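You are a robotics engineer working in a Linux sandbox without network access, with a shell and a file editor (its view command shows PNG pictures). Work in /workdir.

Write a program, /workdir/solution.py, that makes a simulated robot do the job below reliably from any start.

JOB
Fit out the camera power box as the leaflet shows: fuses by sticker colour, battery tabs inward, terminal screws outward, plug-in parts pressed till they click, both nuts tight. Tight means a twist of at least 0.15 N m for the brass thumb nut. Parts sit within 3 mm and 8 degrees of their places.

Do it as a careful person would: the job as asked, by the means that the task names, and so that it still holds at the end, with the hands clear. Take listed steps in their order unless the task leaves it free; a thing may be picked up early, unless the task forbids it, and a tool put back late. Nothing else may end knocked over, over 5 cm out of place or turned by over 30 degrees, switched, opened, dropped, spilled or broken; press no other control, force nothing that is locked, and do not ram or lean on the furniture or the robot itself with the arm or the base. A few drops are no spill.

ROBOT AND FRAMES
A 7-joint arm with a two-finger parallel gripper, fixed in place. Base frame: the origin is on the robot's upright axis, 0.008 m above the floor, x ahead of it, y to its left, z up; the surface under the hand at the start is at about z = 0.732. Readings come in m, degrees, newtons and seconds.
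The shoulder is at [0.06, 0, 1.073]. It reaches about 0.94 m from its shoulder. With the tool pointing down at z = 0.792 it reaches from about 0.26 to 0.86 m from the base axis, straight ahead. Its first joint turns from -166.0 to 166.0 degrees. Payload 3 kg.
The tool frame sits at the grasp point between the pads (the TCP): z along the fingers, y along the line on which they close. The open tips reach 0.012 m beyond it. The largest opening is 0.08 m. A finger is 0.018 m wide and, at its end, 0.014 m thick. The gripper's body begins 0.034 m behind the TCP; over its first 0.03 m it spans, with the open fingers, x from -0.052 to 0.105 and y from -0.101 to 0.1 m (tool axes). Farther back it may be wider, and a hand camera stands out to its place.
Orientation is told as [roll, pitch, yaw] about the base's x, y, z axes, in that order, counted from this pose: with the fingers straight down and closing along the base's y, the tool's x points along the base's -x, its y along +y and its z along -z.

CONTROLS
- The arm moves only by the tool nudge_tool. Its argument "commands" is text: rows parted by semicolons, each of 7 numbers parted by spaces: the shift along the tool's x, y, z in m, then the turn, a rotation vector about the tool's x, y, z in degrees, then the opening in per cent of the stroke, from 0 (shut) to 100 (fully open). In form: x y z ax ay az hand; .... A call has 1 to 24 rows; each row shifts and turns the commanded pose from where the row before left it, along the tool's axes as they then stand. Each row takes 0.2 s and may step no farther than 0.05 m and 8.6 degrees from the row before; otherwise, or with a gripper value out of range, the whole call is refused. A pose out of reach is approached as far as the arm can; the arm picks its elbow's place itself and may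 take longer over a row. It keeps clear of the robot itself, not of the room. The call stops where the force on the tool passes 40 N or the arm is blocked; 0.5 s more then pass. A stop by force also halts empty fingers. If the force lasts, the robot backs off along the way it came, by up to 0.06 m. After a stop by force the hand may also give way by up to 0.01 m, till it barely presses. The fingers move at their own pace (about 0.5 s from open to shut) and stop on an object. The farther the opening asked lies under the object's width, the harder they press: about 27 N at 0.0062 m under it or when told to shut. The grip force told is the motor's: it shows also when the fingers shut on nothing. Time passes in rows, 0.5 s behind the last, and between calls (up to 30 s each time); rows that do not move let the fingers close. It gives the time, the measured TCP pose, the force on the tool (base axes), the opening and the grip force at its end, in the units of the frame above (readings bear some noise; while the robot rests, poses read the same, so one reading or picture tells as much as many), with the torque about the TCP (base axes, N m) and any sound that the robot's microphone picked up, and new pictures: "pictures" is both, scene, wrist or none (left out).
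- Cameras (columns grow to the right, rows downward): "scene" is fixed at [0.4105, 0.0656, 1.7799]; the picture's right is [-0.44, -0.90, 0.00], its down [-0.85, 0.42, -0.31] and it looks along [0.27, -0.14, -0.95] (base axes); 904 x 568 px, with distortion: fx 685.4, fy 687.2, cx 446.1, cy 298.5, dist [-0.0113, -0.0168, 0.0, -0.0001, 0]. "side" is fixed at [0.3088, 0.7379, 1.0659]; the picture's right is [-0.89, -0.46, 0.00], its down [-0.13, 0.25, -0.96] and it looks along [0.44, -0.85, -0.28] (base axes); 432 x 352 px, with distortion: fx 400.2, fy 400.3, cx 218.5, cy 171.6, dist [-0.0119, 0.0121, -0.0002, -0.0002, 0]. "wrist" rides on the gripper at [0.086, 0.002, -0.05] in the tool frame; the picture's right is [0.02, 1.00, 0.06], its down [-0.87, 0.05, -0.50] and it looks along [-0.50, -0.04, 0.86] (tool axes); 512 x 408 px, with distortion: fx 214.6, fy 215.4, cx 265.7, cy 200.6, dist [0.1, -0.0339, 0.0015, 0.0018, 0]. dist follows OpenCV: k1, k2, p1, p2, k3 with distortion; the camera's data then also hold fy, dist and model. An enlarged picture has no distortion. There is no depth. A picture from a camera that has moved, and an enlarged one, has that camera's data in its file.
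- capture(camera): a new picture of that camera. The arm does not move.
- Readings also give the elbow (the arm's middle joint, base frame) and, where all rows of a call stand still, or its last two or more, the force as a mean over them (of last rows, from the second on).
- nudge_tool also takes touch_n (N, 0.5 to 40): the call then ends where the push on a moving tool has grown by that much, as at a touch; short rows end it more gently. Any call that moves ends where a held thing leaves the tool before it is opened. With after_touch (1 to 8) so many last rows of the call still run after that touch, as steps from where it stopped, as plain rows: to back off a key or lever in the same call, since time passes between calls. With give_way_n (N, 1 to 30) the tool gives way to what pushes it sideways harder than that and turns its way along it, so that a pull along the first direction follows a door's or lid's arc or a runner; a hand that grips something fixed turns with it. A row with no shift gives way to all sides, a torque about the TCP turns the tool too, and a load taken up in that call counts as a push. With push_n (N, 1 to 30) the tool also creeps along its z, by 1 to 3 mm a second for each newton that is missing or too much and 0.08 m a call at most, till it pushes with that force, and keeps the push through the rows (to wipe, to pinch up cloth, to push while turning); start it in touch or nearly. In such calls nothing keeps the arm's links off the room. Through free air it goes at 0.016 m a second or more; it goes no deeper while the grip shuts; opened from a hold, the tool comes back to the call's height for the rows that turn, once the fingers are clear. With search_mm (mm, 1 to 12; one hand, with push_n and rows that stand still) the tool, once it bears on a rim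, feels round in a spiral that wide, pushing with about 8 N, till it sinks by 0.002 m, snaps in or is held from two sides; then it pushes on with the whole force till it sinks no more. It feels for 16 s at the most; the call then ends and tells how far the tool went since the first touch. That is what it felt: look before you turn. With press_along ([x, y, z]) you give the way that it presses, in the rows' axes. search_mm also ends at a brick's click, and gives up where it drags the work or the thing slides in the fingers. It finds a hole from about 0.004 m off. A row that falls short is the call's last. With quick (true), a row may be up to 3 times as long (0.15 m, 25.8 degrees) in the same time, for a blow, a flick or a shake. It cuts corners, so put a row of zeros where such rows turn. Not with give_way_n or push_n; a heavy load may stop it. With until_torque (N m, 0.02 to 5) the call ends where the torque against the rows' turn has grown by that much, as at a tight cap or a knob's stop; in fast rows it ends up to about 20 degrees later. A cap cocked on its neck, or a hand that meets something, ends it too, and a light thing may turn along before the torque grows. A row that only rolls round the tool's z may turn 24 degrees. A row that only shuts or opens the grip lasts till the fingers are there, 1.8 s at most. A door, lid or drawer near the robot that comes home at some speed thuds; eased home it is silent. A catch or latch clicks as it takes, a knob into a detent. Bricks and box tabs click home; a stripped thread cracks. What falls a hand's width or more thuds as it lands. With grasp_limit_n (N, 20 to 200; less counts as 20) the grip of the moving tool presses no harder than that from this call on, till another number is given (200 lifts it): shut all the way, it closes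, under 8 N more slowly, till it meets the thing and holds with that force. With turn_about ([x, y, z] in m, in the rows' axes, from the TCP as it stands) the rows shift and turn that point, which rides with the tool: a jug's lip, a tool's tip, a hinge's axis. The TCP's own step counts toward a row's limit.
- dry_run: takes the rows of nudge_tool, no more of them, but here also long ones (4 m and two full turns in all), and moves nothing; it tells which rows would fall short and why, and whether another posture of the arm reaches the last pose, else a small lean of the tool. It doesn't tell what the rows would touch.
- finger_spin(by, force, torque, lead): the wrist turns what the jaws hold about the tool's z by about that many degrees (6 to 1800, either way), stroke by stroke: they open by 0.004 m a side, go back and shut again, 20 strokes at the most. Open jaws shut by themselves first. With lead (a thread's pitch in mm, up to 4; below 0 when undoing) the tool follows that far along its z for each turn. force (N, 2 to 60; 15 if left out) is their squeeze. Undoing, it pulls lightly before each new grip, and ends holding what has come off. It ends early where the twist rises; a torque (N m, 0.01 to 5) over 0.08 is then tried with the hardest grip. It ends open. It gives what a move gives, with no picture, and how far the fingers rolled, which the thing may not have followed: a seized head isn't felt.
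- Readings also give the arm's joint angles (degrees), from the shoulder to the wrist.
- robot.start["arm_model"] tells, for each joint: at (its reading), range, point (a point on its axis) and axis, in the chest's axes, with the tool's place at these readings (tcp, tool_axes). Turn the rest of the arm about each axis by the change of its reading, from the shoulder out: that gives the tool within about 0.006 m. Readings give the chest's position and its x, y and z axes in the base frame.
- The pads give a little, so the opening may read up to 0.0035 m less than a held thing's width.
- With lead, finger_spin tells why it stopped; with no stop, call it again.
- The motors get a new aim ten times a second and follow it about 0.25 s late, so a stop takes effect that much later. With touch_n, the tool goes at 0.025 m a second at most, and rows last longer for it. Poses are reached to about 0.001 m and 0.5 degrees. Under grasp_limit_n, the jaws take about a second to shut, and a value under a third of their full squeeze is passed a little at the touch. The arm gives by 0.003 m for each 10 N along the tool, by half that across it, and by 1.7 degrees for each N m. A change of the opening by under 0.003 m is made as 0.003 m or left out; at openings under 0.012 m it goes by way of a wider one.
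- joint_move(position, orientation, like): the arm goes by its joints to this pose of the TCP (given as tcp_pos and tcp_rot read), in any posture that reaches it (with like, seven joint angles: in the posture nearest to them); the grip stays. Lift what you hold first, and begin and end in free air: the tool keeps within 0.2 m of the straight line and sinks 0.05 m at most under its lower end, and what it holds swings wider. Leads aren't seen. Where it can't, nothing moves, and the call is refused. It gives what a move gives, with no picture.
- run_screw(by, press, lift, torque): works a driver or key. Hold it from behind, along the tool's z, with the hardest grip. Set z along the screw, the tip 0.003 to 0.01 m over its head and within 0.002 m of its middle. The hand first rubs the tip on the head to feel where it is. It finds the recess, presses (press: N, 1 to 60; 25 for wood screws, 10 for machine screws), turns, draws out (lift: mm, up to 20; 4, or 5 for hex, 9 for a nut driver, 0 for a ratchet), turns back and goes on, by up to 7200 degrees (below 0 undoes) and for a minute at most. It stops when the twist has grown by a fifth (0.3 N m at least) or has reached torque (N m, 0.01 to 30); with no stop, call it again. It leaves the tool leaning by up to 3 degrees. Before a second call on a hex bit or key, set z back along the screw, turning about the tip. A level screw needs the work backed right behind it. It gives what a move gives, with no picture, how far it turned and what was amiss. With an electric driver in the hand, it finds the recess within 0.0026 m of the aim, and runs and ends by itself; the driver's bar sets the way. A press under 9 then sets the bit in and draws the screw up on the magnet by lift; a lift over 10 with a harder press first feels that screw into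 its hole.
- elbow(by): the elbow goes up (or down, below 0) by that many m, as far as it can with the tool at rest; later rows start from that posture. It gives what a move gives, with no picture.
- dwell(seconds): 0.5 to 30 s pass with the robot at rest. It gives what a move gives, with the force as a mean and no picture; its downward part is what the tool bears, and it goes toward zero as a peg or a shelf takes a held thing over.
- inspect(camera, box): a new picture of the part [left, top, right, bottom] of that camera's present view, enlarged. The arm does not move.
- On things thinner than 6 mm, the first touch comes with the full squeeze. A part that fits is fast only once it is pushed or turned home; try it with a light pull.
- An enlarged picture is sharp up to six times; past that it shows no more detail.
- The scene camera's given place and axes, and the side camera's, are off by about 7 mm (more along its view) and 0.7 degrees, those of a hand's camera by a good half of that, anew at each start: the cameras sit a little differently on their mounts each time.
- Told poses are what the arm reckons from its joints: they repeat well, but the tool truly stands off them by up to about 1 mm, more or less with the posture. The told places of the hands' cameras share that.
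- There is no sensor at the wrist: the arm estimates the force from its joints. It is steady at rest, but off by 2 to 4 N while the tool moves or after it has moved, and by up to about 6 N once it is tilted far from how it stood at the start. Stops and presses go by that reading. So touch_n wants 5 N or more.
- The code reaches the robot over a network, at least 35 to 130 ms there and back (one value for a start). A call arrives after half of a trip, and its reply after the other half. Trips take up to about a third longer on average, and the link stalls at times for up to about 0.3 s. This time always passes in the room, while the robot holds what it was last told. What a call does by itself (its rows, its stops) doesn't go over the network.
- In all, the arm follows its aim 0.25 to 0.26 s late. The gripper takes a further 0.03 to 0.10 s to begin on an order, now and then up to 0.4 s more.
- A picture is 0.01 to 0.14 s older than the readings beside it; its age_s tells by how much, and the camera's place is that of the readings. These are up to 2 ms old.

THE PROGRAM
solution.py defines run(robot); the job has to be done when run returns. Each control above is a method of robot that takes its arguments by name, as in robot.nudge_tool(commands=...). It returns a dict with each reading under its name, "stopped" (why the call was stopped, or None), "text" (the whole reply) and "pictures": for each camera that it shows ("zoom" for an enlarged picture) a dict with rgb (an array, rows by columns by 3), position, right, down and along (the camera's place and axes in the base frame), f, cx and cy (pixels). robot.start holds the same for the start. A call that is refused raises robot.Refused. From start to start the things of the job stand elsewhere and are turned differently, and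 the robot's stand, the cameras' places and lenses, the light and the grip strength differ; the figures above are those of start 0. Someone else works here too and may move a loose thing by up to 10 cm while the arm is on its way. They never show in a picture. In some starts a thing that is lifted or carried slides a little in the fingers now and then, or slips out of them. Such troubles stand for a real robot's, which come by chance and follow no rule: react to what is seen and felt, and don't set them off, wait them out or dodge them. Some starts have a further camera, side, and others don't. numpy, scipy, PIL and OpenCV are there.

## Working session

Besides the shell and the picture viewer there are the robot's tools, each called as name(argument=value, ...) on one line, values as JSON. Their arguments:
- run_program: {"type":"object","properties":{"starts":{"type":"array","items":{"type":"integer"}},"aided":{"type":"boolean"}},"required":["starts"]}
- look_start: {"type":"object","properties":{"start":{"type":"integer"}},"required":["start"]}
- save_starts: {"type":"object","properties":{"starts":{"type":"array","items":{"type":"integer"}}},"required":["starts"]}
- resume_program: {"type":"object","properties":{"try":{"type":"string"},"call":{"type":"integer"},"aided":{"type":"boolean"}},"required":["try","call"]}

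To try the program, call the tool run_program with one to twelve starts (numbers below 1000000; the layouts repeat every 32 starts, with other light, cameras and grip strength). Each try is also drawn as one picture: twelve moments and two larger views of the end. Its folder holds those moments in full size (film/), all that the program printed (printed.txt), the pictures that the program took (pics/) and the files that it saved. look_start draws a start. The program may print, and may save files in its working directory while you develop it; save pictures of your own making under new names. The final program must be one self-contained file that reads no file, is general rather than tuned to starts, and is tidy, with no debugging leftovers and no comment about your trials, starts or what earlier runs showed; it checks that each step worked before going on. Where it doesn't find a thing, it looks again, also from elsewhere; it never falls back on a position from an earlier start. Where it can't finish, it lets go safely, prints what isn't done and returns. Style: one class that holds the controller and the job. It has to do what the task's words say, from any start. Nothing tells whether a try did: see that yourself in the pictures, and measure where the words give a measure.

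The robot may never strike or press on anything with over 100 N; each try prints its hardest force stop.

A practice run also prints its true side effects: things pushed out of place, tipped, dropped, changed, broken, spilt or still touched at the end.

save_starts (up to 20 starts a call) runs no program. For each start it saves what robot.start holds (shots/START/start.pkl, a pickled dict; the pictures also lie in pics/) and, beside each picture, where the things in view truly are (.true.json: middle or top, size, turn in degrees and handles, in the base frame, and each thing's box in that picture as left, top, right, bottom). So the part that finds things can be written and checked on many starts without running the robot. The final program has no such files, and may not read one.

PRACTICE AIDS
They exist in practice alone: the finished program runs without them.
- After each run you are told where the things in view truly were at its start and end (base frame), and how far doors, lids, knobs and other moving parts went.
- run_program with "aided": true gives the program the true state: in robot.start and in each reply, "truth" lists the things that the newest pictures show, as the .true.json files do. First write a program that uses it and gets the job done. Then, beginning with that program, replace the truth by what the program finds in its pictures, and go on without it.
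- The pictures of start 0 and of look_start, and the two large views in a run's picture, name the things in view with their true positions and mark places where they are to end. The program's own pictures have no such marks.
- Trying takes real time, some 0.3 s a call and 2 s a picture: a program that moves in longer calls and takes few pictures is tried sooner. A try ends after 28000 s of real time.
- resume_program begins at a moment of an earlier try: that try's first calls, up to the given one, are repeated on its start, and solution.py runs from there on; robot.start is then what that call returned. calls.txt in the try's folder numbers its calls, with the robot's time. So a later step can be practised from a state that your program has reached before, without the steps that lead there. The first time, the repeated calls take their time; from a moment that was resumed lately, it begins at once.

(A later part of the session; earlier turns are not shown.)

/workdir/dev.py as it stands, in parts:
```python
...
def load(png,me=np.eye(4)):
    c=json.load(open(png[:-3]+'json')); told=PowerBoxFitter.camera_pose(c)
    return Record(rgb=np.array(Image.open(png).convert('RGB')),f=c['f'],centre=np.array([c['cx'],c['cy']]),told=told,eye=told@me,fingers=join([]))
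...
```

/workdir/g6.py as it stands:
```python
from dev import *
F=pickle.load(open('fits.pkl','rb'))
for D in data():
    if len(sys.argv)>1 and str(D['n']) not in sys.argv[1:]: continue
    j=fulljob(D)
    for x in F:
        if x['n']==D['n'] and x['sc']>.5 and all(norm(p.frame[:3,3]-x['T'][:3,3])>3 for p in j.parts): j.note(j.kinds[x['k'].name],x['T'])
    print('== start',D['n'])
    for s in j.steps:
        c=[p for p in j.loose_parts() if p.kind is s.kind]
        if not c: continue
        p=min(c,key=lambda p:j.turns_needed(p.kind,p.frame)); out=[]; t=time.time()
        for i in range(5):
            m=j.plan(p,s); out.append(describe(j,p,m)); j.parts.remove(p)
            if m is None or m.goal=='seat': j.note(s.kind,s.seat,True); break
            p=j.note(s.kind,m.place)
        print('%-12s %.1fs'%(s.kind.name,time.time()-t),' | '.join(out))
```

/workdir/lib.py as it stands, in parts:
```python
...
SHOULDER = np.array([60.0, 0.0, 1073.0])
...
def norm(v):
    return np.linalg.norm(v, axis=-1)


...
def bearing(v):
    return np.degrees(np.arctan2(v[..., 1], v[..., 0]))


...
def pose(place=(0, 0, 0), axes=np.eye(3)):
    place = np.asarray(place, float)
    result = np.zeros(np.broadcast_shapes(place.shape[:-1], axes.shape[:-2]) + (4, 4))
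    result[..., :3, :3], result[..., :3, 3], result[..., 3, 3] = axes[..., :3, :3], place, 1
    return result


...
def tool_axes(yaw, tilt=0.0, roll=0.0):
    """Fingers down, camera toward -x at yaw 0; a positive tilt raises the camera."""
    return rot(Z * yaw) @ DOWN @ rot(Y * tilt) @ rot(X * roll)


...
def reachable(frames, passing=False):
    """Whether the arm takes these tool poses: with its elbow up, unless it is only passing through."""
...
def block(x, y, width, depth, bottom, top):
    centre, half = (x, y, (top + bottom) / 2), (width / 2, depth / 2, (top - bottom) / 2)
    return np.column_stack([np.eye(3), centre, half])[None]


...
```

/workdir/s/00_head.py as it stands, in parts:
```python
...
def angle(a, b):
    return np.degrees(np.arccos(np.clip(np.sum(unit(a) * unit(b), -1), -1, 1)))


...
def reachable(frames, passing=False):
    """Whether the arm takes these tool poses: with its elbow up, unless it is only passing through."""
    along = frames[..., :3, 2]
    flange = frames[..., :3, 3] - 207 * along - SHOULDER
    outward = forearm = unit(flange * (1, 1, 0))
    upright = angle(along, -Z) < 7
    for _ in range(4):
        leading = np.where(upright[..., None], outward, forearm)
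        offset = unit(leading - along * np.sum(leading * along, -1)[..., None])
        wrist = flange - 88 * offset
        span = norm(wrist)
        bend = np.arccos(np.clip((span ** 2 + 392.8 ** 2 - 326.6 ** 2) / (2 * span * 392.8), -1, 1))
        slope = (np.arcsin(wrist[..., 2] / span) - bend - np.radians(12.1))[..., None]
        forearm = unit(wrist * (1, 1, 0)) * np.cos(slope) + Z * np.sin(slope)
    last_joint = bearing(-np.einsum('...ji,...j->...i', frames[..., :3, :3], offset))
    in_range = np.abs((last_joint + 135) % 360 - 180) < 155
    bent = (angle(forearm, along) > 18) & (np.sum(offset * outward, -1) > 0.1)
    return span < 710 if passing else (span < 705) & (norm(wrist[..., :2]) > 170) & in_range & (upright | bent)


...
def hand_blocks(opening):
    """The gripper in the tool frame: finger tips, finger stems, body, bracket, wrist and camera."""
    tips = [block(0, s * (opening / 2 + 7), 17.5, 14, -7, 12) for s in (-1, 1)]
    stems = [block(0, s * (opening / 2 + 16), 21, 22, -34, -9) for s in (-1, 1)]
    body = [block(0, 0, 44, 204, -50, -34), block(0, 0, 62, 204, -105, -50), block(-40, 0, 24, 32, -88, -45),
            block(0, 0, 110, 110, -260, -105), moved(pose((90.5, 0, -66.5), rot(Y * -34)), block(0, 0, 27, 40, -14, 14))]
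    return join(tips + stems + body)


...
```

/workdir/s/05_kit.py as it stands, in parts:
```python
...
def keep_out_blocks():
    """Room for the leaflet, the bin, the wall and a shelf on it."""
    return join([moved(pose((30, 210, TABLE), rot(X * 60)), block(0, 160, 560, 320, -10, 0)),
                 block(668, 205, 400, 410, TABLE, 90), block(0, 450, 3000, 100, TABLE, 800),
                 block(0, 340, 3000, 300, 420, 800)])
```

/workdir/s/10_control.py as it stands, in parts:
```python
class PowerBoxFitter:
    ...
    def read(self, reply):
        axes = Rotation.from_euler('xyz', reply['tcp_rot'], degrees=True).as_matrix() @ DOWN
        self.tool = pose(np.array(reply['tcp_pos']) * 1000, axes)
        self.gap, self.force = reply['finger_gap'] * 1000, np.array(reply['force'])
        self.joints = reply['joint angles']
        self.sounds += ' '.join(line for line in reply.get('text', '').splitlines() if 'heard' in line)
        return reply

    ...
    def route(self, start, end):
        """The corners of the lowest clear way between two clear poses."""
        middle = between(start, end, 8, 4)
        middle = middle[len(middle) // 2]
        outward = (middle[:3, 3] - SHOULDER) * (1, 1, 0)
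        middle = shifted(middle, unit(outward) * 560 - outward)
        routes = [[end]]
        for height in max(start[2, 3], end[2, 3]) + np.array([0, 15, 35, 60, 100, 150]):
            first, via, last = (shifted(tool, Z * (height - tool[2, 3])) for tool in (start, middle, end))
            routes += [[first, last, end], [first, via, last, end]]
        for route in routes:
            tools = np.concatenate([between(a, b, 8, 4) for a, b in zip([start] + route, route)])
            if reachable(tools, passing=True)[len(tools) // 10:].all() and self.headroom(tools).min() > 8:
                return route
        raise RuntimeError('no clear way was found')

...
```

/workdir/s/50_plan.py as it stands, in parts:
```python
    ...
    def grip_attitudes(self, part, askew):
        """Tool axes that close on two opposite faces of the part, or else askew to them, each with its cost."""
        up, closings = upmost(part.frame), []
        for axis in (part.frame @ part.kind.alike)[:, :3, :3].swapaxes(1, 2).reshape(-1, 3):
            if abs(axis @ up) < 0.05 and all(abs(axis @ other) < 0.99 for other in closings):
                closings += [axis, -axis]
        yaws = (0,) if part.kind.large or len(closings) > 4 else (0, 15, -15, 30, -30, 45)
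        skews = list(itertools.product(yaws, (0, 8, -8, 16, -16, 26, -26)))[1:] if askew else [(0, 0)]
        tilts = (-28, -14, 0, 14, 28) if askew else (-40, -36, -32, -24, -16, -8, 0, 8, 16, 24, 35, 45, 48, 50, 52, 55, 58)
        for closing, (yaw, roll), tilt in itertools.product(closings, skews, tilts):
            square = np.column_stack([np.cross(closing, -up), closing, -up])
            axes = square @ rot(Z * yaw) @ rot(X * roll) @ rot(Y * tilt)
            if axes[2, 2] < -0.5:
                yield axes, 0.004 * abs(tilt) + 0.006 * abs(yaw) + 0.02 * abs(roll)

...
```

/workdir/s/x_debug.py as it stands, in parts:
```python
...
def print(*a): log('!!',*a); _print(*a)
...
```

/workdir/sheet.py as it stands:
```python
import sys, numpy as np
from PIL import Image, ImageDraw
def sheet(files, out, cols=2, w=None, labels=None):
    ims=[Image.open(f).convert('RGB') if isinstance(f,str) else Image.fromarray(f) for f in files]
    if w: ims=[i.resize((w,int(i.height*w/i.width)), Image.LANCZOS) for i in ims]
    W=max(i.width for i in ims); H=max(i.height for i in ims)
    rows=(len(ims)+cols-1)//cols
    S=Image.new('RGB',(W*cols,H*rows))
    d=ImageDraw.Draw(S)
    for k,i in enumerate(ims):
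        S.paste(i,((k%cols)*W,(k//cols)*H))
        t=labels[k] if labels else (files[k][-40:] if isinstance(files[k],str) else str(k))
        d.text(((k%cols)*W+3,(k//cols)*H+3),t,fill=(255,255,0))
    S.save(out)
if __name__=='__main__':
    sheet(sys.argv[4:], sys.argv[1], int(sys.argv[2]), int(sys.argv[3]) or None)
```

View /workdir/v/a.png

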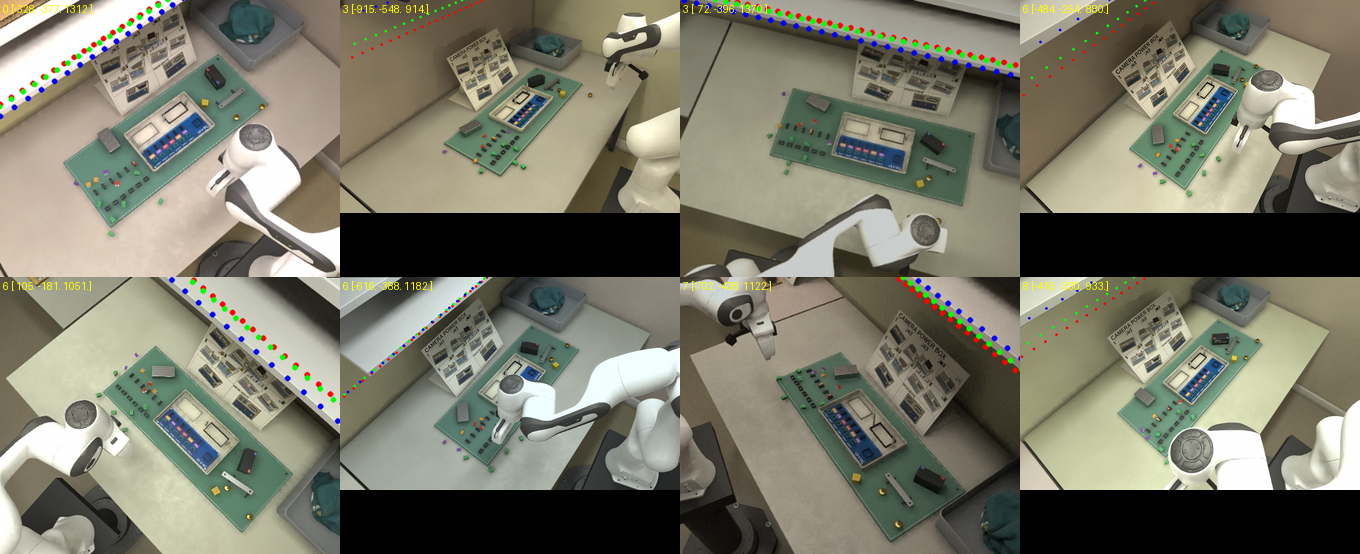

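```bash
cd /workdir && python - <<'E'
p='s/05_kit.py'; t=open(p).read()
t=t.replace("block(0, 340, 3000, 300, 420, 800)","block(0, 250, 3000, 500, 550, 800)")
open(p,'w').write(t)
p='s/10_control.py'; t=open(p).read()
t=t.replace('''        for height in max(start[2, 3], end[2, 3]) + np.array([0, 15, 35, 60, 100, 150]):''','''        low, high = sorted((start[2, 3], end[2, 3]))
        for height in (*(high + np.array([0, 15, 35, 60, 100, 150])), (low + high) / 2, low):''')
open(p,'w').write(t)
E
cat > g7.py <<'E'
from dev import *
for n in range(16):
    T=[]
    for f in glob.glob('shots/%d/pics/*true.json'%n):
        d=json.load(open(f)); T+= d if isinstance(d,list) else d.get('things',[])
    o=[]
    for nm in ('supply module','stand-by battery'):
        t=[t for t in T if t['name']==nm]
        if t: c=np.array(t[0]['centre'])*1000-SHOULDER; o.append('r%.0f z%.0f rel%.0f'%(norm(c[:2]),c[2],(t[0]['yaw']-bearing(c)+90)%180-90))
    o.append(max(round(norm((np.array(t['centre'])*1000-SHOULDER)[:2])) for t in T if 'fuse' in t['name'] or 'term' in t['name']))
    print(n,o)
for lean in (0,8,16,26,36,45):
    print(lean,[max([r for r in range(600,1000,2) if reachable(pose((60+r,0,755),tool_axes(*a)))] or [0]) for a in ((0,-lean,0),(180,lean,0),(90,0,lean),(90,0,-lean))])
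E
python g7.py
```

```text
0 ['r767 z-317 rel-14', 'r798 z-307 rel21', 775]
1 ['r870 z-301 rel73', 'r802 z-290 rel51', 822]
2 ['r861 z-319 rel80', 'r839 z-308 rel-2', 809]
3 ['r755 z-316 rel71', 'r823 z-306 rel-82', 796]
4 ['r844 z-306 rel-20', 'r841 z-296 rel38', 827]
5 ['r840 z-303 rel-1', 'r826 z-292 rel-75', 764]
6 ['r752 z-308 rel-64', 'r733 z-297 rel44', 794]
7 ['r725 z-306 rel-34', 'r827 z-295 rel-29', 677]
8 ['r780 z-306 rel-12', 'r780 z-295 rel72', 717]
9 ['r791 z-315 rel79', 'r815 z-304 rel31', 794]
10 ['r836 z-315 rel-84', 'r855 z-304 rel19', 808]
11 ['r741 z-313 rel55', 'r752 z-302 rel62', 666]
12 ['r740 z-307 rel-14', 'r797 z-296 rel-73', 686]
13 ['r799 z-304 rel84', 'r827 z-293 rel-17', 800]
14 ['r793 z-312 rel-32', 'r865 z-302 rel87', 856]
15 ['r774 z-307 rel-32', 'r721 z-296 rel1', 700]
0 [784, 784, 784, 784]
8 [808, 808, 808, 756]
16 [830, 830, 830, 726]
26 [852, 852, 852, 686]
36 [0, 0, 0, 646]
45 [0, 0, 0, 612]
```

```bash
cd /workdir && python - <<'E'
p='s/00_head.py'; t=open(p).read()
t=t.replace("(angle(forearm, along) > 18)","(angle(forearm, along) > np.where(span > 680, 7, 18))").replace("span < 710 if passing else (span < 705)","span < 714 if passing else (span < 710)")
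t=t.replace("block(0, 0, 44, 204, -50, -34), block(0, 0, 62, 204, -105, -50)","block(0, 0, 44, 196, -50, -34), block(0, 0, 62, 204, -105, -50)")
open(p,'w').write(t)
p='s/50_plan.py'; t=open(p).read()
t=t.replace("(0, 8, -8, 16, -16, 26, -26)","(0, 8, -8, 16, -16, 22, -22, 27, -27, 31, -31, 36, -36)[:13 if part.kind.large else 7]")
open(p,'w').write(t)
E
python g7.py | tail -6; python g6.py 1 | head -3; ./mk
```

```text
0 [788, 788, 788, 788]
8 [814, 814, 814, 760]
16 [836, 836, 836, 730]
26 [858, 858, 858, 692]
36 [872, 872, 872, 652]
45 [0, 0, 0, 616]
== start 1
supply       0.2s NONE
battery      0.1s seat t-8/r-0>t-8/r-0 cy o8,8 n0
1520 solution.py
```

run_program(starts=[0], aided=true)

```text
start 0: the program ran to its end; ended at 2346 s after 1278 calls; force stops 0; side effects: none; picture: runs/018_start0/film.png
truly, at the start (base frame, m): stand-by battery middle [0.741, -0.416, 0.766], turned 170.0 degrees; battery strap middle [0.628, -0.403, 0.753], turned 87.0 degrees; orange fuse middle [0.733, 0.228, 0.744], turned -131.0 degrees; terminal block middle [0.54, 0.314, 0.739], turned 101.0 degrees; purple fuse middle [0.777, 0.293, 0.741], turned 87.0 degrees; terminal block middle [0.508, 0.103, 0.739], turned 22.0 degrees; red fuse middle [0.668, 0.18, 0.744], turned 140.0 degrees; terminal block middle [0.65, 0.279, 0.749], turned 37.0 degrees; red fuse middle [0.685, 0.082, 0.752], turned -94.0 degrees; terminal block middle [0.575, 0.277, 0.749], turned -84.0 degrees; orange fuse middle [0.737, 0.263, 0.744], turned 152.0 degrees; terminal block middle [0.648, 0.097, 0.749], turned 129.0 degrees; purple fuse middle [0.732, 0.185, 0.744], turned 154.0 degrees; terminal block middle [0.59, 0.212, 0.749], turned 50.0 degrees; relay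 middle [0.685, -0.301, 0.755], turned 40.0 degrees; supply module middle [0.821, 0.095, 0.756], turned 173.0 degrees
truly, at the end (base frame, m): stand-by battery middle [0.739, -0.185, 0.77], turned -94.0 degrees; battery strap middle [0.74, -0.185, 0.799], turned 86.0 degrees; orange fuse middle [0.68, 0.01, 0.767], turned -94.0 degrees; terminal block middle [0.631, -0.086, 0.767], turned -94.0 degrees; purple fuse middle [0.678, -0.023, 0.767], turned -94.0 degrees; terminal block middle [0.627, -0.151, 0.767], turned -94.0 degrees; red fuse middle [0.674, -0.089, 0.767], turned 86.0 degrees; terminal block middle [0.635, -0.02, 0.767], turned -93.0 degrees; red fuse middle [0.676, -0.056, 0.767], turned -94.0 degrees; terminal block middle [0.633, -0.053, 0.767], turned -93.0 degrees; orange fuse middle [0.671, -0.121, 0.767], turned -94.0 degrees; terminal block middle [0.637, 0.012, 0.767], turned -94.0 degrees; purple fuse middle [0.669, -0.154, 0.767], turned 86.0 degrees; terminal block middle [0.629, -0.119, 0.767], turned -94.0 degrees; relay middle [0.643, -0.217, 0.769], turned -4.0 degrees; supply module middle [0.749, -0.031, 0.76], turned 86.0 degrees
Trying again: the strap is no longer where it was
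Trying again: no way was found to take the strap
Trying again: no way was found to take the strap
Trying again: no way was found to take the strap
Trying again: no way was found to take the strap
Trying again: no way was found to take the strap
Trying again: no way was found to take the strap
Trying again: no way was found to take the strap
Trying again: no way was found to take the strap
Trying again: no way was found to take the strap
Trying again: the terminal slipped out of the fingers
Trying again: the terminal slipped out of the fingers
Trying again: no way was found to take the terminal
```

```bash
cd /workdir && wc -l runs/018_start0/log.txt; cut -c1-190 runs/018_start0/log.txt | sed -n 12,130p
```

```text
305 runs/018_start0/log.txt
81   study [-347.   69.   -8.] orange fuse 0.80 up [-0.01, -1.0, 0.02]
85   study [-315.   66.   -8.] orange fuse 0.84 up [0.0, -1.0, 0.07]
89   study [-361.  -24.   -8.] terminal 0.72 up [-0.0, 1.0, 0.0]
93   study [-355. -102.   -8.] terminal 0.68 up [-0.0, 1.0, -0.02]
97   study [-288.  -82.   -8.] terminal 0.72 up [-0.01, 1.0, -0.03]
102   study [-386.  104.  -16.] purple fuse 0.64 up [0.26, 0.9, -0.36]
107   study [-268.   68.   -8.] purple fuse 0.78 up [-0.04, 1.0, -0.0]
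111   study [-258.    3.   -8.] red fuse 0.78 up [-0.02, -1.0, -0.08]
117   study [-390. -140.  -16.] terminal 0.75 up [-0.0, 1.0, -0.01]
117 search end, missing []
121   study [-181.  163.    0.] supply 1.01 up [-0.0, -0.0, 1.0] moved [-0.  -0.1  0.1] 0
121 MOVE supply [-181.  163.    0.] seat t-0/r0>t-0/r-0 cy o8,4 [-48.  95.   4.] t=169
132   hold gap 48.9 true (array([-0.7, -0.5, -0.1]), 0) seen (array([0., 0., 0.]), np.float64(-0.0)) 
143     >> heard: snap
144   press 6.3:1/0 6.1:4/1 5.7:8/3 5.3:11/2 4.0:14/3 3.5:18/5 3.1:20/6 -0.2:15/3 -0.1:-0/3
150   study [-48.  96.   4.] supply 0.98 up [0.0, -0.03, 1.0] moved [-0.1 -0.4  0.9] 2
150   DONE supply [0.  0.  0.5] 1.5
154   study [350. 113.  11.] battery 0.65 up [-0.0, -0.0, 1.0] moved [0.3 0.6 0.4] 1
154 MOVE battery [351. 113.  12.] seat t-8/r0>t-8/r-0 cy o8,8 [112.  95.  15.] t=219
162   hold gap 41.4 true (array([ 0.8,  0.3, -0. ]), 0) seen (array([0., 0., 0.]), np.float64(0.0)) 
168   feel_in True calls 6 [-0.5  0.1  0.4] [ 0.3 -0.4  1.5]
174   study [112.  96.  16.] battery 0.75 up [-0.03, 0.0, 1.0] moved [ 1.  -0.4 -0.1] 2
174   DONE battery [ 0.5 -0.3  0.3] 1.7
180   study [345.  -4.  -2.] strap 0.83 up [0.0, 0.05, -1.0] moved [-0.  -0.1 -0.2] 1
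180 MOVE strap [345.  -4.  -3.] seat t0/r3>t-0/r0 cy o8,8 [112.  95.  45.] t=260
187   hold gap 18.3 true (array([-0.5,  0.5, -0.7]), 2) seen (array([0., 0., 0.]), np.float64(0.0)) 
193   feel_in True calls 6 [-0.7  0.4  0.1] [-0.1  0.2  5.2]
199   study [111.  96.  45.] strap 0.00 
203   study [111.  96.  45.] strap 0.00 
203 !! Trying again: the strap is no longer where it was
203 search
209   study [ -63. -120.   -7.] strap 0.00 
214   study [-38. -52.  -7.] strap 0.00 
231   study [ 96. 120.  -7.] strap 0.00 
235   study [141. 210.  -7.] strap 0.00 
241   study [  3. 203.  -7.] strap 0.00 
245   study [-201. -125.   -7.] strap 0.45 
251   study [ 266. -122.   -7.] strap 0.46 
255   study [356. 317.  -7.] strap 0.00 
261   study [  -4. -120.   -7.] strap 0.18 
267   study [-236. -112.    8.] strap 0.00 
271   study [-119.  205.   -7.] strap 0.37 
277   study [-293. -120.   -7.] strap 0.00 
281   study [-346.   67.   -8.] orange fuse 0.79 up [0.01, 1.0, 0.03]
285   study [-159.   22.   -8.] red fuse 0.00 
291   study [286.  66.  -7.] strap 0.64 up [0.01, 0.58, 0.81] TRUTH-OFF [31.8 77.2 20.3]
310   study [ -24. -119.   -7.] strap 0.00 
314   study [  87. -119.   -7.] strap 0.00 
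320   study [199. 175. -20.] strap 0.61 up [-0.02, 0.43, 0.9] TRUTH-OFF [-141.   115.1   59.7]
330   study [-157.   24.   -4.] red fuse 0.66 up [0.02, -0.06, 1.0]
336   study [-259.    1.   -8.] red fuse 0.78 up [0.04, 1.0, 0.07]
336 search end, missing []
336 !! Trying again: no way was found to take the strap
336 search
348 search end, missing []
348 !! Trying again: no way was found to take the strap
348 search
360 search end, missing []
360 !! Trying again: no way was found to take the strap
360 search
372 search end, missing []
372 !! Trying again: no way was found to take the strap
372 search
384 search end, missing []
384 !! Trying again: no way was found to take the strap
384 search
396 search end, missing []
396 !! Trying again: no way was found to take the strap
396 search
408 search end, missing []
408 !! Trying again: no way was found to take the strap
408 search
420 search end, missing []
420 !! Trying again: no way was found to take the strap
420 search
432 search end, missing []
432 !! Trying again: no way was found to take the strap
437   study [ 420. -116.   -3.] nut 0.76 up [-0.01, -0.02, 1.0] moved [-0.  -0.1 -0.2] 1
437 MOVE nut [ 420. -116.   -4.] seat t-1/r-0>t0/r0 cx o8,8 [51. 95. 60.] t=605
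444   hold gap 22.5 true None seen (array([0., 0., 0.]), np.float64(-0.0)) 
448   feel_in True calls 4 [-0.1  0.2 -0.2] [0.4 0.7 3.7]
449     >> fingers rolled: 1120.0
449     >> strokes: 7
449     spin [0.15, -0.28, -0.17] [-0.4, -0.6, 3.0]
453   study [51. 95. 60.] nut 0.56 up [0.01, -0.05, 1.0] moved [-0.1  0.   3.2] 3
453   DONE nut [-0.1  0.   3.2] 2.9
457   study [299. -85.  -4.] nut 0.78 up [0.0, -0.0, 1.0] moved [-0.1  0.1  0.1] 0
457 MOVE nut [299. -85.  -4.] seat t-0/r0>t0/r-0 cx o8,8 [173.  95.  60.] t=696
464   hold gap 21.9 true None seen (array([0., 0., 0.]), np.float64(0.0)) 
467   feel_in True calls 3 [-0.1 -0.1 -0.6] [-0.2 -1.2  3.6]
468     >> fingers rolled: 1070.0
468     >> strokes: 7
468     spin [-0.01, -0.3, 0.05] [-1.3, 0.0, 2.1]
472   study [173.  95.  60.] nut 0.64 up [0.02, -0.03, 1.0] moved [-0.  -0.2  3.1] 12
472   DONE nut [-0.  -0.2  3.1] 11.6
475     >> fingers rolled: 800.0
475     >> strokes: 6
475     spin [0.14, -0.13, -0.02] [1.3, 0.1, 2.1]
476     >> fingers rolled: 264.0
476     >> strokes: 5
476     >> stopped: the twist at the wrist rose to the torque asked for
476     spin [0.28, -0.27, 0.03] [0.1, -0.1, 1.6]
480     >> fingers rolled: 800.0
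480     >> strokes: 6
480     spin [0.39, -0.4, -0.02] [-1.9, -2.8, 2.7]
481     >> fingers rolled: 738.0
481     >> strokes: 8
481     spin [0.21, -0.03, -0.03] [0.9, -1.9, 1.8]
482     >> fingers rolled: 147.0
482     >> strokes: 4
482     >> stopped: the twist at the wrist rose to the torque asked for
482     spin [0.08, -0.12, 0.22] [-0.5, -0.8, 2.8]
489     >> fingers rolled: 800.0
489     >> strokes: 6
489     spin [0.09, -0.29, 0.13] [-1.1, -0.7, 1.6]
490     >> fingers rolled: 800.0
490     >> strokes: 5
490     spin [0.14, -0.23, -0.03] [-0.7, -1.2, 2.8]
491     >> fingers rolled: 246.0
```

```bash
cd /workdir && cut -c1-190 runs/018_start0/log.txt | sed -n 130,305p
```

```text
491     >> fingers rolled: 246.0
491     >> strokes: 4
491     >> stopped: the twist at the wrist rose to the torque asked for
491     spin [0.28, -0.37, 0.05] [-1.2, -0.8, 2.0]
496   study [236.  48.  -1.] relay 0.97 up [-0.01, 0.01, 1.0] moved [ 0.1 -0.1  0.2] 0
496 MOVE relay [236.  48.  -0.] seat t-0/r-1>t-0/r0 cy o8,8 [152.  -2.  14.] t=1162
503   hold gap 24.6 true (array([-0.5,  0.2, -0.4]), 1) seen (array([0., 0., 0.]), np.float64(-0.0)) 
513     >> heard: snap
514   press 7.6:0/1 7.0:3/3 6.0:8/7 5.3:10/6 4.1:13/7 3.8:16/6 3.4:18/7 0.1:15/6 0.2:1/5
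520   study [152.  -2.  13.] relay 0.92 up [-0.01, 0.01, 1.0] moved [-0.1 -0.1  0.6] 1
520   DONE relay [ 0.4 -0.4  0.2] 1.0
524   study [-160.   24.    1.] red fuse 0.72 up [-0.02, -0.0, 1.0] moved [ 0.3 -0.2  0.2] 4
524 MOVE red fuse [-160.   23.    1.] seat t1/r-0>t-0/r-0 cy o8,8 [-17.  22.  16.] t=1198
532   hold gap 3.9 true (array([-0.2, -0.2,  0.4]), 2) seen (array([0., 0., 0.]), np.float64(-0.0)) 
543     >> heard: snap
544   press 6.5:2/1 6.2:5/2 5.8:8/1 5.1:12/2 5.1:20/6 5.0:21/6 5.0:23/7 4.7:22/4 0.7:12/3 -0.0:1/5
550   study [-17.  22.  16.] red fuse 0.72 up [-0.01, -0.0, 1.0] moved [ 0.1 -0.1  1. ] 1
550   DONE red fuse [ 0.  -0.2  1. ] 0.8
554   study [-316.   65.  -12.] orange fuse 0.82 up [-0.01, 1.0, 0.04] moved [ 0.2 -0.   0.4] 2
554 MOVE orange fuse [-316.   65.  -11.] table t-2/r-0>t-0/r-0 cx o8,8 [ 300. -180.  -21.] t=1234
561   hold gap 17.4 true (array([-0. , -0.6,  0.1]), 90) seen (array([0., 0., 0.]), np.float64(-0.0)) 
568   study [ 300. -179.  -22.] orange fuse 0.73 up [0.02, 1.0, 0.09] moved [-0.3  0.1  0.5] 5
568 MOVE orange fuse [ 300. -179.  -21.] holder t43/r1>t-34/r-0 cx o8,8 [-345.   24.    0.] t=1255
577   hold gap 17.1 true (array([-0.1,  0.2,  0.8]), 11) seen (array([0., 0., 0.]), np.float64(-0.0)) 
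583   feel_in True calls 6 [0.  0.2 0.5] [-1.3 -1.1  5.9]
589   study [-345.   24.    1.] orange fuse 0.72 up [0.03, -0.04, 1.0] moved [ 0.4 -0.1 -0.9] 10
589 MOVE orange fuse [-345.   24.   -0.] seat t-2/r-2>t-0/r-0 cy o8,8 [-85.  22.  16.] t=1286
596   hold gap 3.9 true (array([ 0.3,  0.3, -0.1]), 2) seen (array([0., 0., 0.]), np.float64(0.0)) 
606     >> heard: snap
607   press 5.3:3/1 5.2:6/1 4.9:10/1 3.7:12/1 3.2:16/3 -0.0:14/2 0.1:1/4
613   study [-85.  22.  16.] orange fuse 0.75 up [-0.0, -0.0, 1.0] moved [ 0.  -0.   1.1] 1
613   DONE orange fuse [ 0.7 -0.3  1.2] 0.3
620   study [-385.  104.  -17.] purple fuse 0.76 up [0.24, 0.79, -0.56] moved [-0.5  0.3  1.5] 13
620 MOVE purple fuse [-386.  104.  -16.] table* t9/r-4>t-28/r-0 cx o8,8 [ 300. -180.  -21.] t=1331
627   hold gap 19.8 true (array([ 0. , -0.6,  0.2]), 90) seen (array([0., 0., 0.]), np.float64(0.0)) 
634   study [ 300. -179.  -21.] purple fuse 0.72 up [0.0, 1.0, 0.08] moved [0.1 0.7 0.1] 5
634 MOVE purple fuse [ 300. -178.  -21.] holder t43/r0>t-34/r-0 cx o8,8 [-345.   24.    0.] t=1358
642   hold gap 17.4 true (array([-0.4, -0.6,  1. ]), 10) seen (array([0., 0., 0.]), np.float64(-0.0)) 
645   feel_in True calls 3 [-0.  -0.3  0.8] [ 0.6 -2.7  5.9]
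651   study [-345.   23.    1.] purple fuse 0.69 up [-0.03, 0.1, 0.99] moved [ 0.8  0.2 -0.4] 14
651 MOVE purple fuse [-345.   24.    1.] seat t2/r6>t-0/r-0 cy o8,8 [-51.  22.  16.] t=1387
658   hold gap 3.9 true (array([-0.5, -0. ,  0.6]), 0) seen (array([0., 0., 0.]), np.float64(0.0)) 
669     >> heard: snap
670   press 5.9:2/1 5.9:5/1 5.4:8/1 3.8:10/1 3.3:14/3 0.7:14/2 0.7:1/4
676   study [-51.  22.  17.] purple fuse 0.72 up [0.0, 0.0, 1.0] moved [ 0.1 -0.1 -0. ] 0
676   DONE purple fuse [ 0.5 -0.2  1.1] 0.2
680   study [-268.   68.  -11.] purple fuse 0.78 up [-0.02, -1.0, 0.05] moved [ 0.1 -0.   0.2] 5
680 MOVE purple fuse [-268.   68.  -11.] holder t-29/r-1>t50/r-0 cx o8,8 [-307.   24.    0.] t=1423
687   hold gap 17.4 true (array([-0.1, -0.1,  0. ]), 9) seen (array([0., 0., 0.]), np.float64(-0.0)) 
695   feel_in True calls 8 [0.9 0.4 1.3] [-2.  -2.1  2.8]
701   study [-306.   24.    2.] purple fuse 0.68 up [0.03, 0.03, 1.0] moved [-1.6 -0.3 -0.7] 10
701 MOVE purple fuse [-307.   24.    1.] seat t-2/r2>t0/r0 cy o8,8 [85. 22. 16.] t=1455
708   hold gap 3.9 true (array([0.6, 0.4, 0.7]), 1) seen (array([0., 0., 0.]), np.float64(-0.0)) 
721     >> heard: snap
722   press 6.6:2/1 6.6:5/1 6.3:11/4 6.3:15/3 6.3:19/5 5.5:23/8 5.5:23/8 0.5:13/0 0.5:2/4
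729   study [85. 22. 16.] purple fuse 0.72 up [-0.0, -0.01, 1.0] moved [-0.  -0.4  1. ] 1
729   DONE purple fuse [-0.2 -0.1  1.1] 0.4
733   study [-348.   68.  -12.] orange fuse 0.79 up [-0.01, 1.0, 0.04] moved [ 0.  -0.1  0.8] 1
733 MOVE orange fuse [-348.   68.  -11.] table t-2/r-1>t-0/r-0 cx o8,8 [ 300. -180.  -21.] t=1502
741   hold gap 17.4 true (array([-0.6,  0.1,  0.3]), 90) seen (array([0., 0., 0.]), np.float64(0.0)) 
748   study [ 300. -180.  -21.] orange fuse 0.75 up [-0.0, 0.99, 0.12] moved [ 0.1 -0.1  0.3] 7
748 MOVE orange fuse [ 300. -180.  -21.] holder t43/r-0>t-32/r0 cx o8,8 [-308.   24.    0.] t=1526
756   hold gap 17.1 true (array([-0.7,  0. ,  1.3]), 13) seen (array([0., 0., 0.]), np.float64(-0.0)) 
759   feel_in True calls 3 [-0.1 -0.   0.2] [ 1.  -0.9  7.1]
765   study [-309.   24.    0.] orange fuse 0.74 up [-0.04, 0.07, 1.0] moved [ 1.1  0.1 -0. ] 12
765 MOVE orange fuse [-307.   24.    0.] seat t2/r4>t0/r0 cy o8,8 [51. 22. 16.] t=1554
772   hold gap 3.9 true (array([-0.8, -0.8,  0.5]), 0) seen (array([0., 0., 0.]), np.float64(0.0)) 
786     >> heard: snap
787   press 6.6:2/1 6.6:4/1 6.2:8/1 5.8:13/4 5.8:18/6 5.8:23/8 5.8:21/4 5.7:23/5 3.3:22/4 3.3:24/5 3.3:26/6 -1.2:17/1 -1.2:-0/3
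793   study [51. 22. 14.] orange fuse 0.72 up [-0.01, -0.0, 1.0] moved [ 0.1 -0.7  2.2] 1
793   DONE orange fuse [-0.  -0.3  0.9] 0.5
797   study [-259.    3.  -11.] red fuse 0.73 up [-0.01, -0.99, -0.11] moved [-0.3 -0.5 -1.1] 10
797 MOVE red fuse [-259.    2.  -12.] table* t-20/r-2>t-14/r-0 cx o8,8 [ 300. -180.  -21.] t=1592
804   hold gap 16.5 true (array([-2.8,  1.7,  1.3]), 82) seen (array([0., 0., 0.]), np.float64(0.0)) 
814   study [ 300. -178.  -21.] red fuse 0.77 up [-0.06, 0.99, 0.11] moved [-1.  -2.6 -0.1] 18
814 MOVE red fuse [ 299. -181.  -21.] holder t-25/r3>t50/r0 cx o4,8 [-307.   24.    0.] t=1624
822   hold gap 17.4 true (array([ 0.3,  0.2, -0. ]), 12) seen (array([0., 0., 0.]), np.float64(-0.0)) 
832   feel_in True calls 10 [ 0.8  0.1 -0.1] [-2.2 -3.2  4.9]
838   study [-306.   24.    0.] red fuse 0.68 up [0.04, -0.03, 1.0] moved [-1.6 -0.  -0.1] 7
838 MOVE red fuse [-308.   24.    0.] seat t-3/r-2>t-0/r-0 cy o8,8 [17. 22. 16.] t=1662
845   hold gap 3.9 true (array([0.4, 0.2, 0.5]), 2) seen (array([0., 0., 0.]), np.float64(-0.0)) 
855     >> heard: snap
856   press 6.6:2/1 6.0:6/2 5.8:8/0 4.9:12/3 4.8:17/5 4.8:22/7 4.8:24/8 0.3:15/2 0.3:2/1
863   study [17. 22. 15.] red fuse 0.71 up [0.01, 0.01, 1.0] moved [-0.  -0.2  1.1] 1
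863   DONE red fuse [ 0.4 -0.1  1. ] 1.1
867   study [-176.  -13.   -7.] terminal 0.70 up [-0.0, 1.0, 0.0] moved [ 0.1 -0.   0.1] 0
867 MOVE terminal [-176.  -13.   -7.] table t-36/r0>t54/r-0 cx o8,8 [ 300. -180.   -8.] t=1703
877   hold gap 14.1 true (array([-0.2,  0.1, -0.2]), 0) seen (array([0., 0., 0.]), np.float64(-0.0)) 
884   study [ 299. -181.   -9.] terminal 0.80 up [0.01, 0.01, 1.0] moved [ 0.5 -0.3  0.4] 1
884 MOVE terminal [ 300. -181.   -8.] seat t1/r1>t0/r-0 cx o9,9 [-85. -23.  16.] t=1741
891   hold gap 14.4 true (array([0.2, 0.4, 0.4]), 1) seen (array([0., 0., 0.]), np.float64(0.0)) 
900     >> heard: snap
901   press 1.7:0/2 1.6:3/3 1.5:10/2 1.4:15/2 1.3:20/3 0.2:20/5 0.2:1/4
907   study [-85. -21.  16.] terminal 0.75 up [0.0, -0.02, 1.0] moved [ 0.2 -0.3  0.1] 2
907   DONE terminal [0.3 0.8 0.3] 1.2
911   study [-166. -159.  -16.] terminal 0.76 up [-0.01, 1.0, 0.01] moved [0.1 0.1 0.2] 0
911 MOVE terminal [-166. -159.  -16.] table t-32/r1>t58/r-0 cx o8,8 [ 300. -180.   -8.] t=1780
922   hold gap 14.1 true (array([-0.1, -0.1,  0.4]), 1) seen (array([0., 0., 0.]), np.float64(0.0)) 
929   study [ 301. -180.   -9.] terminal 0.82 up [0.01, 0.01, 1.0] moved [-0.8 -0.1  0.2] 2
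929 MOVE terminal [ 301. -180.   -9.] seat t1/r1>t-0/r0 cx o8,4 [-51. -23.  16.] t=1814
935     >> stopped in row 13: the held thing left the tool; the commanded pose is now the measured one
935 !! Trying again: the terminal slipped out of the fingers
935 search
943   study [ 166. -173.  -16.] terminal 0.89 up [-0.01, -1.0, -0.02]
959 search end, missing []
965   study [-357.  -23.   -6.] terminal 0.68 up [-0.0, 1.0, 0.01] moved [ 0.2  0.1 -0.2] 0
965 MOVE terminal [-357.  -22.   -7.] table t-36/r0>t54/r-0 cx o9,9 [ 330. -210.   -8.] t=1861
972   hold gap 14.1 true (array([0.1, 0.2, 0.3]), 0) seen (array([0., 0., 0.]), np.float64(-0.0)) 
979   study [ 330. -210.   -8.] terminal 0.80 up [-0.01, 0.0, 1.0] moved [-0.4  0.2 -0.4] 1
979 MOVE terminal [ 330. -209.   -9.] seat t-0/r1>t-0/r-0 cx o8,4 [-51. -23.  16.] t=1889
986   hold gap 14.4 true (array([-0.5, -0.8, -0.1]), 1) seen (array([0., 0., 0.]), np.float64(-0.0)) 
998     >> heard: snap
999   press 2.1:4/2 2.0:7/2 1.9:14/3 1.8:18/3 1.7:21/6 1.6:23/5 0.8:23/3 0.9:3/4
1007   study [-51. -22.  17.] terminal 0.73 up [-0.0, 0.0, 1.0] moved [ 0.3 -0.1 -0.2] 0
1007   DONE terminal [0.3 0.7 0.1] 0.4
1013   study [-353. -107.   -7.] terminal 0.67 up [-0.0, 1.0, -0.02] moved [ 0.2 -0.2  0.8] 0
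1013 MOVE terminal [-353. -107.   -6.] table t-1/r0>t0/r0 cx o9,9 [ 330. -210.  -17.] t=1931
1020   hold gap 14.4 true (array([-0.4, -0.4, -0.1]), 89) seen (array([0., 0., 0.]), np.float64(0.0)) 
1028   study [ 331. -209.  -16.] terminal 0.67 up [0.0, 1.0, -0.01] moved [-0.2  0.1 -0.2] 1
1028 MOVE terminal [ 330. -209.  -16.] table t53/r0>t-38/r0 cx o8,8 [ 330. -210.   -8.] t=1957
1035   hold gap 14.1 true (array([ 0.2, -0.3, -0.4]), 1) seen (array([0., 0., 0.]), np.float64(-0.0)) 
1042   study [ 330. -210.   -9.] terminal 0.82 up [0.01, 0.01, 1.0] moved [-0.3  0.3  0.2] 1
1042 MOVE terminal [ 330. -210.   -9.] seat t1/r1>t0/r-0 cx o8,4 [-17. -23.  16.] t=1983
1049   hold gap 14.4 true (array([ 0.1,  0.4, -0.2]), 1) seen (array([0., 0., 0.]), np.float64(0.0)) 
1058     >> heard: snap
1059   press 3.7:0/2 2.4:2/4 2.2:8/1 2.2:12/1 2.0:19/2 2.0:21/2 1.0:22/3 1.0:1/5
1066   study [-17. -22.  16.] terminal 0.74 up [0.0, 0.0, 1.0] moved [-0.   0.3 -0.1] 0
1066   DONE terminal [ 0.   0.9 -0.1] 0.4
1070   study [-285.  -80.   -7.] terminal 0.69 up [-0.01, 1.0, -0.04] moved [-0.1  0.2 -0.4] 0
1070 MOVE terminal [-285.  -80.   -7.] table t2/r-0>t0/r-0 cx o4,8 [ 330. -210.  -17.] t=2024
1079     >> stopped in row 12: the held thing left the tool; the commanded pose is now the measured one
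1079 !! Trying again: the terminal slipped out of the fingers
1079 search
1085   study [   1. -134.  -16.] terminal 0.72 up [0.0, 1.0, -0.03]
1095 search end, missing []
1099   study [-391. -137.  -17.] terminal 0.74 up [-0.0, 1.0, 0.01] moved [0.2 0.  0. ] 1
1099 MOVE terminal [-391. -137.  -17.] table t-36/r0>t54/r-0 cx o8,8 [-330. -180.   -8.] t=2066
1106   hold gap 14.4 true (array([0.8, 0.4, 0.1]), 1) seen (array([0., 0., 0.]), np.float64(0.0)) 
1115   study [-330. -180.   -9.] terminal 0.78 up [-0.01, 0.01, 1.0] moved [-0.2  0.   0.5] 1
1115 MOVE terminal [-330. -180.   -8.] seat t-1/r1>t-0/r-0 cx o8,4 [ 17. -23.  16.] t=2096
1123   hold gap 14.4 true (array([ 0.1, -0.3,  0.2]), 1) seen (array([0., 0., 0.]), np.float64(-0.0)) 
1134     >> heard: snap
1135   press 2.9:1/2 2.7:4/3 2.6:11/2 2.5:16/3 2.4:20/5 2.5:22/6 1.5:22/7 1.5:2/1
1141   study [ 17. -22.  17.] terminal 0.70 up [0.01, 0.02, 1.0] moved [ 0.2 -0.1 -0.8] 1
1141   DONE terminal [ 0.   0.9 -0.1] 1.3
1145   study [ 166. -177.  -17.] terminal 0.91 up [-0.01, -1.0, -0.03] moved [-0.1 -0.1  0.1] 1
1145 MOVE terminal [ 166. -177.  -17.] table t-1/r-0>t0/r-0 cx o8,8 [ 300. -180.  -17.] t=2135
1152   hold gap 14.4 true (array([-0.5,  0.6,  0.4]), 88) seen (array([0., 0., 0.]), np.float64(0.0)) 
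1160   study [ 300. -180.  -16.] terminal 0.78 up [-0.0, -1.0, -0.02] moved [-0.2  0.  -1. ] 1
1164   study [  -3. -135.  -16.] terminal 0.70 up [0.01, 1.0, -0.04] moved [-0.2 -0.  -0. ] 1
1164 MOVE terminal [  -3. -135.  -16.] table t1/r-2>t-0/r-0 cz o8,8 [-330. -180.  -17.] t=2168
1171   hold gap 21.6 true (array([-0.5,  0.2,  0.7]), 88) seen (array([0., 0., 0.]), np.float64(0.0)) 
1178   study [-330. -180.  -16.] terminal 0.74 up [-0.0, 1.0, -0.0] moved [-0.3  0.4 -0.3] 1
1178 MOVE terminal [-330. -179.  -17.] table t-32/r0>t58/r-0 cx o8,8 [-330. -180.   -8.] t=2193
1186   hold gap 14.1 true (array([ 0.4, -0.2,  0.3]), 0) seen (array([0., 0., 0.]), np.float64(0.0)) 
1195   study [-330. -179.   -8.] terminal 0.84 up [-0.02, 0.01, 1.0] moved [-0.1 -0.2 -0.6] 1
1195 MOVE terminal [-330. -180.   -9.] seat t-1/r1>t-0/r-0 cx o8,4 [ 51. -23.  16.] t=2224
1203   hold gap 14.4 true (array([-0.1, -0.1,  0.4]), 1) seen (array([0., 0., 0.]), np.float64(-0.0)) 
1213     >> heard: snap
1214   press 1.2:-0/1 1.1:3/4 1.0:9/1 0.8:14/2 -0.1:17/4 -0.1:1/4
1220   study [ 51. -22.  16.] terminal 0.79 up [-0.01, -0.01, 1.0] moved [ 0.1 -0.4  0.6] 1
1220   DONE terminal [-0.1  0.3  0.7] 0.5
1220 !! Trying again: no way was found to take the terminal
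1220 search
1234 search end, missing []
1238   study [ 299. -179.  -17.] terminal 0.79 up [-0.0, -1.0, -0.01] moved [-0.1 -0.1  0.8] 0
1238 MOVE terminal [ 299. -180.  -16.] table t-33/r-0>t58/r0 cx o8,8 [ 300. -180.   -8.] t=2282
1247   hold gap 13.8 true (array([0.3, 0.8, 0.3]), 1) seen (array([0., 0., 0.]), np.float64(0.0)) 
1254   study [ 300. -181.   -8.] terminal 0.78 up [-0.01, 0.01, 1.0] moved [-0.4  0.4 -0.9] 1
1254 MOVE terminal [ 299. -180.   -9.] seat t-0/r1>t0/r-0 cx o9,4 [ 85. -23.  16.] t=2316
1261   hold gap 14.4 true (array([ 0. , -0.9, -0.5]), 1) seen (array([0., 0., 0.]), np.float64(0.0)) 
1271     >> heard: snap
1272   press 1.0:1/1 0.9:4/1 0.7:11/3 0.7:15/4 -0.3:17/4 -0.3:3/3
1278   study [ 85. -22.  16.] terminal 0.81 up [-0.0, 0.01, 1.0] moved [ 0.1 -0.1  0.9] 0
1278   DONE terminal [-0.2  0.2  0.7] 0.5
1278 END done 17 scale 0.967 sim 2346 real 2429 cpu 103
```

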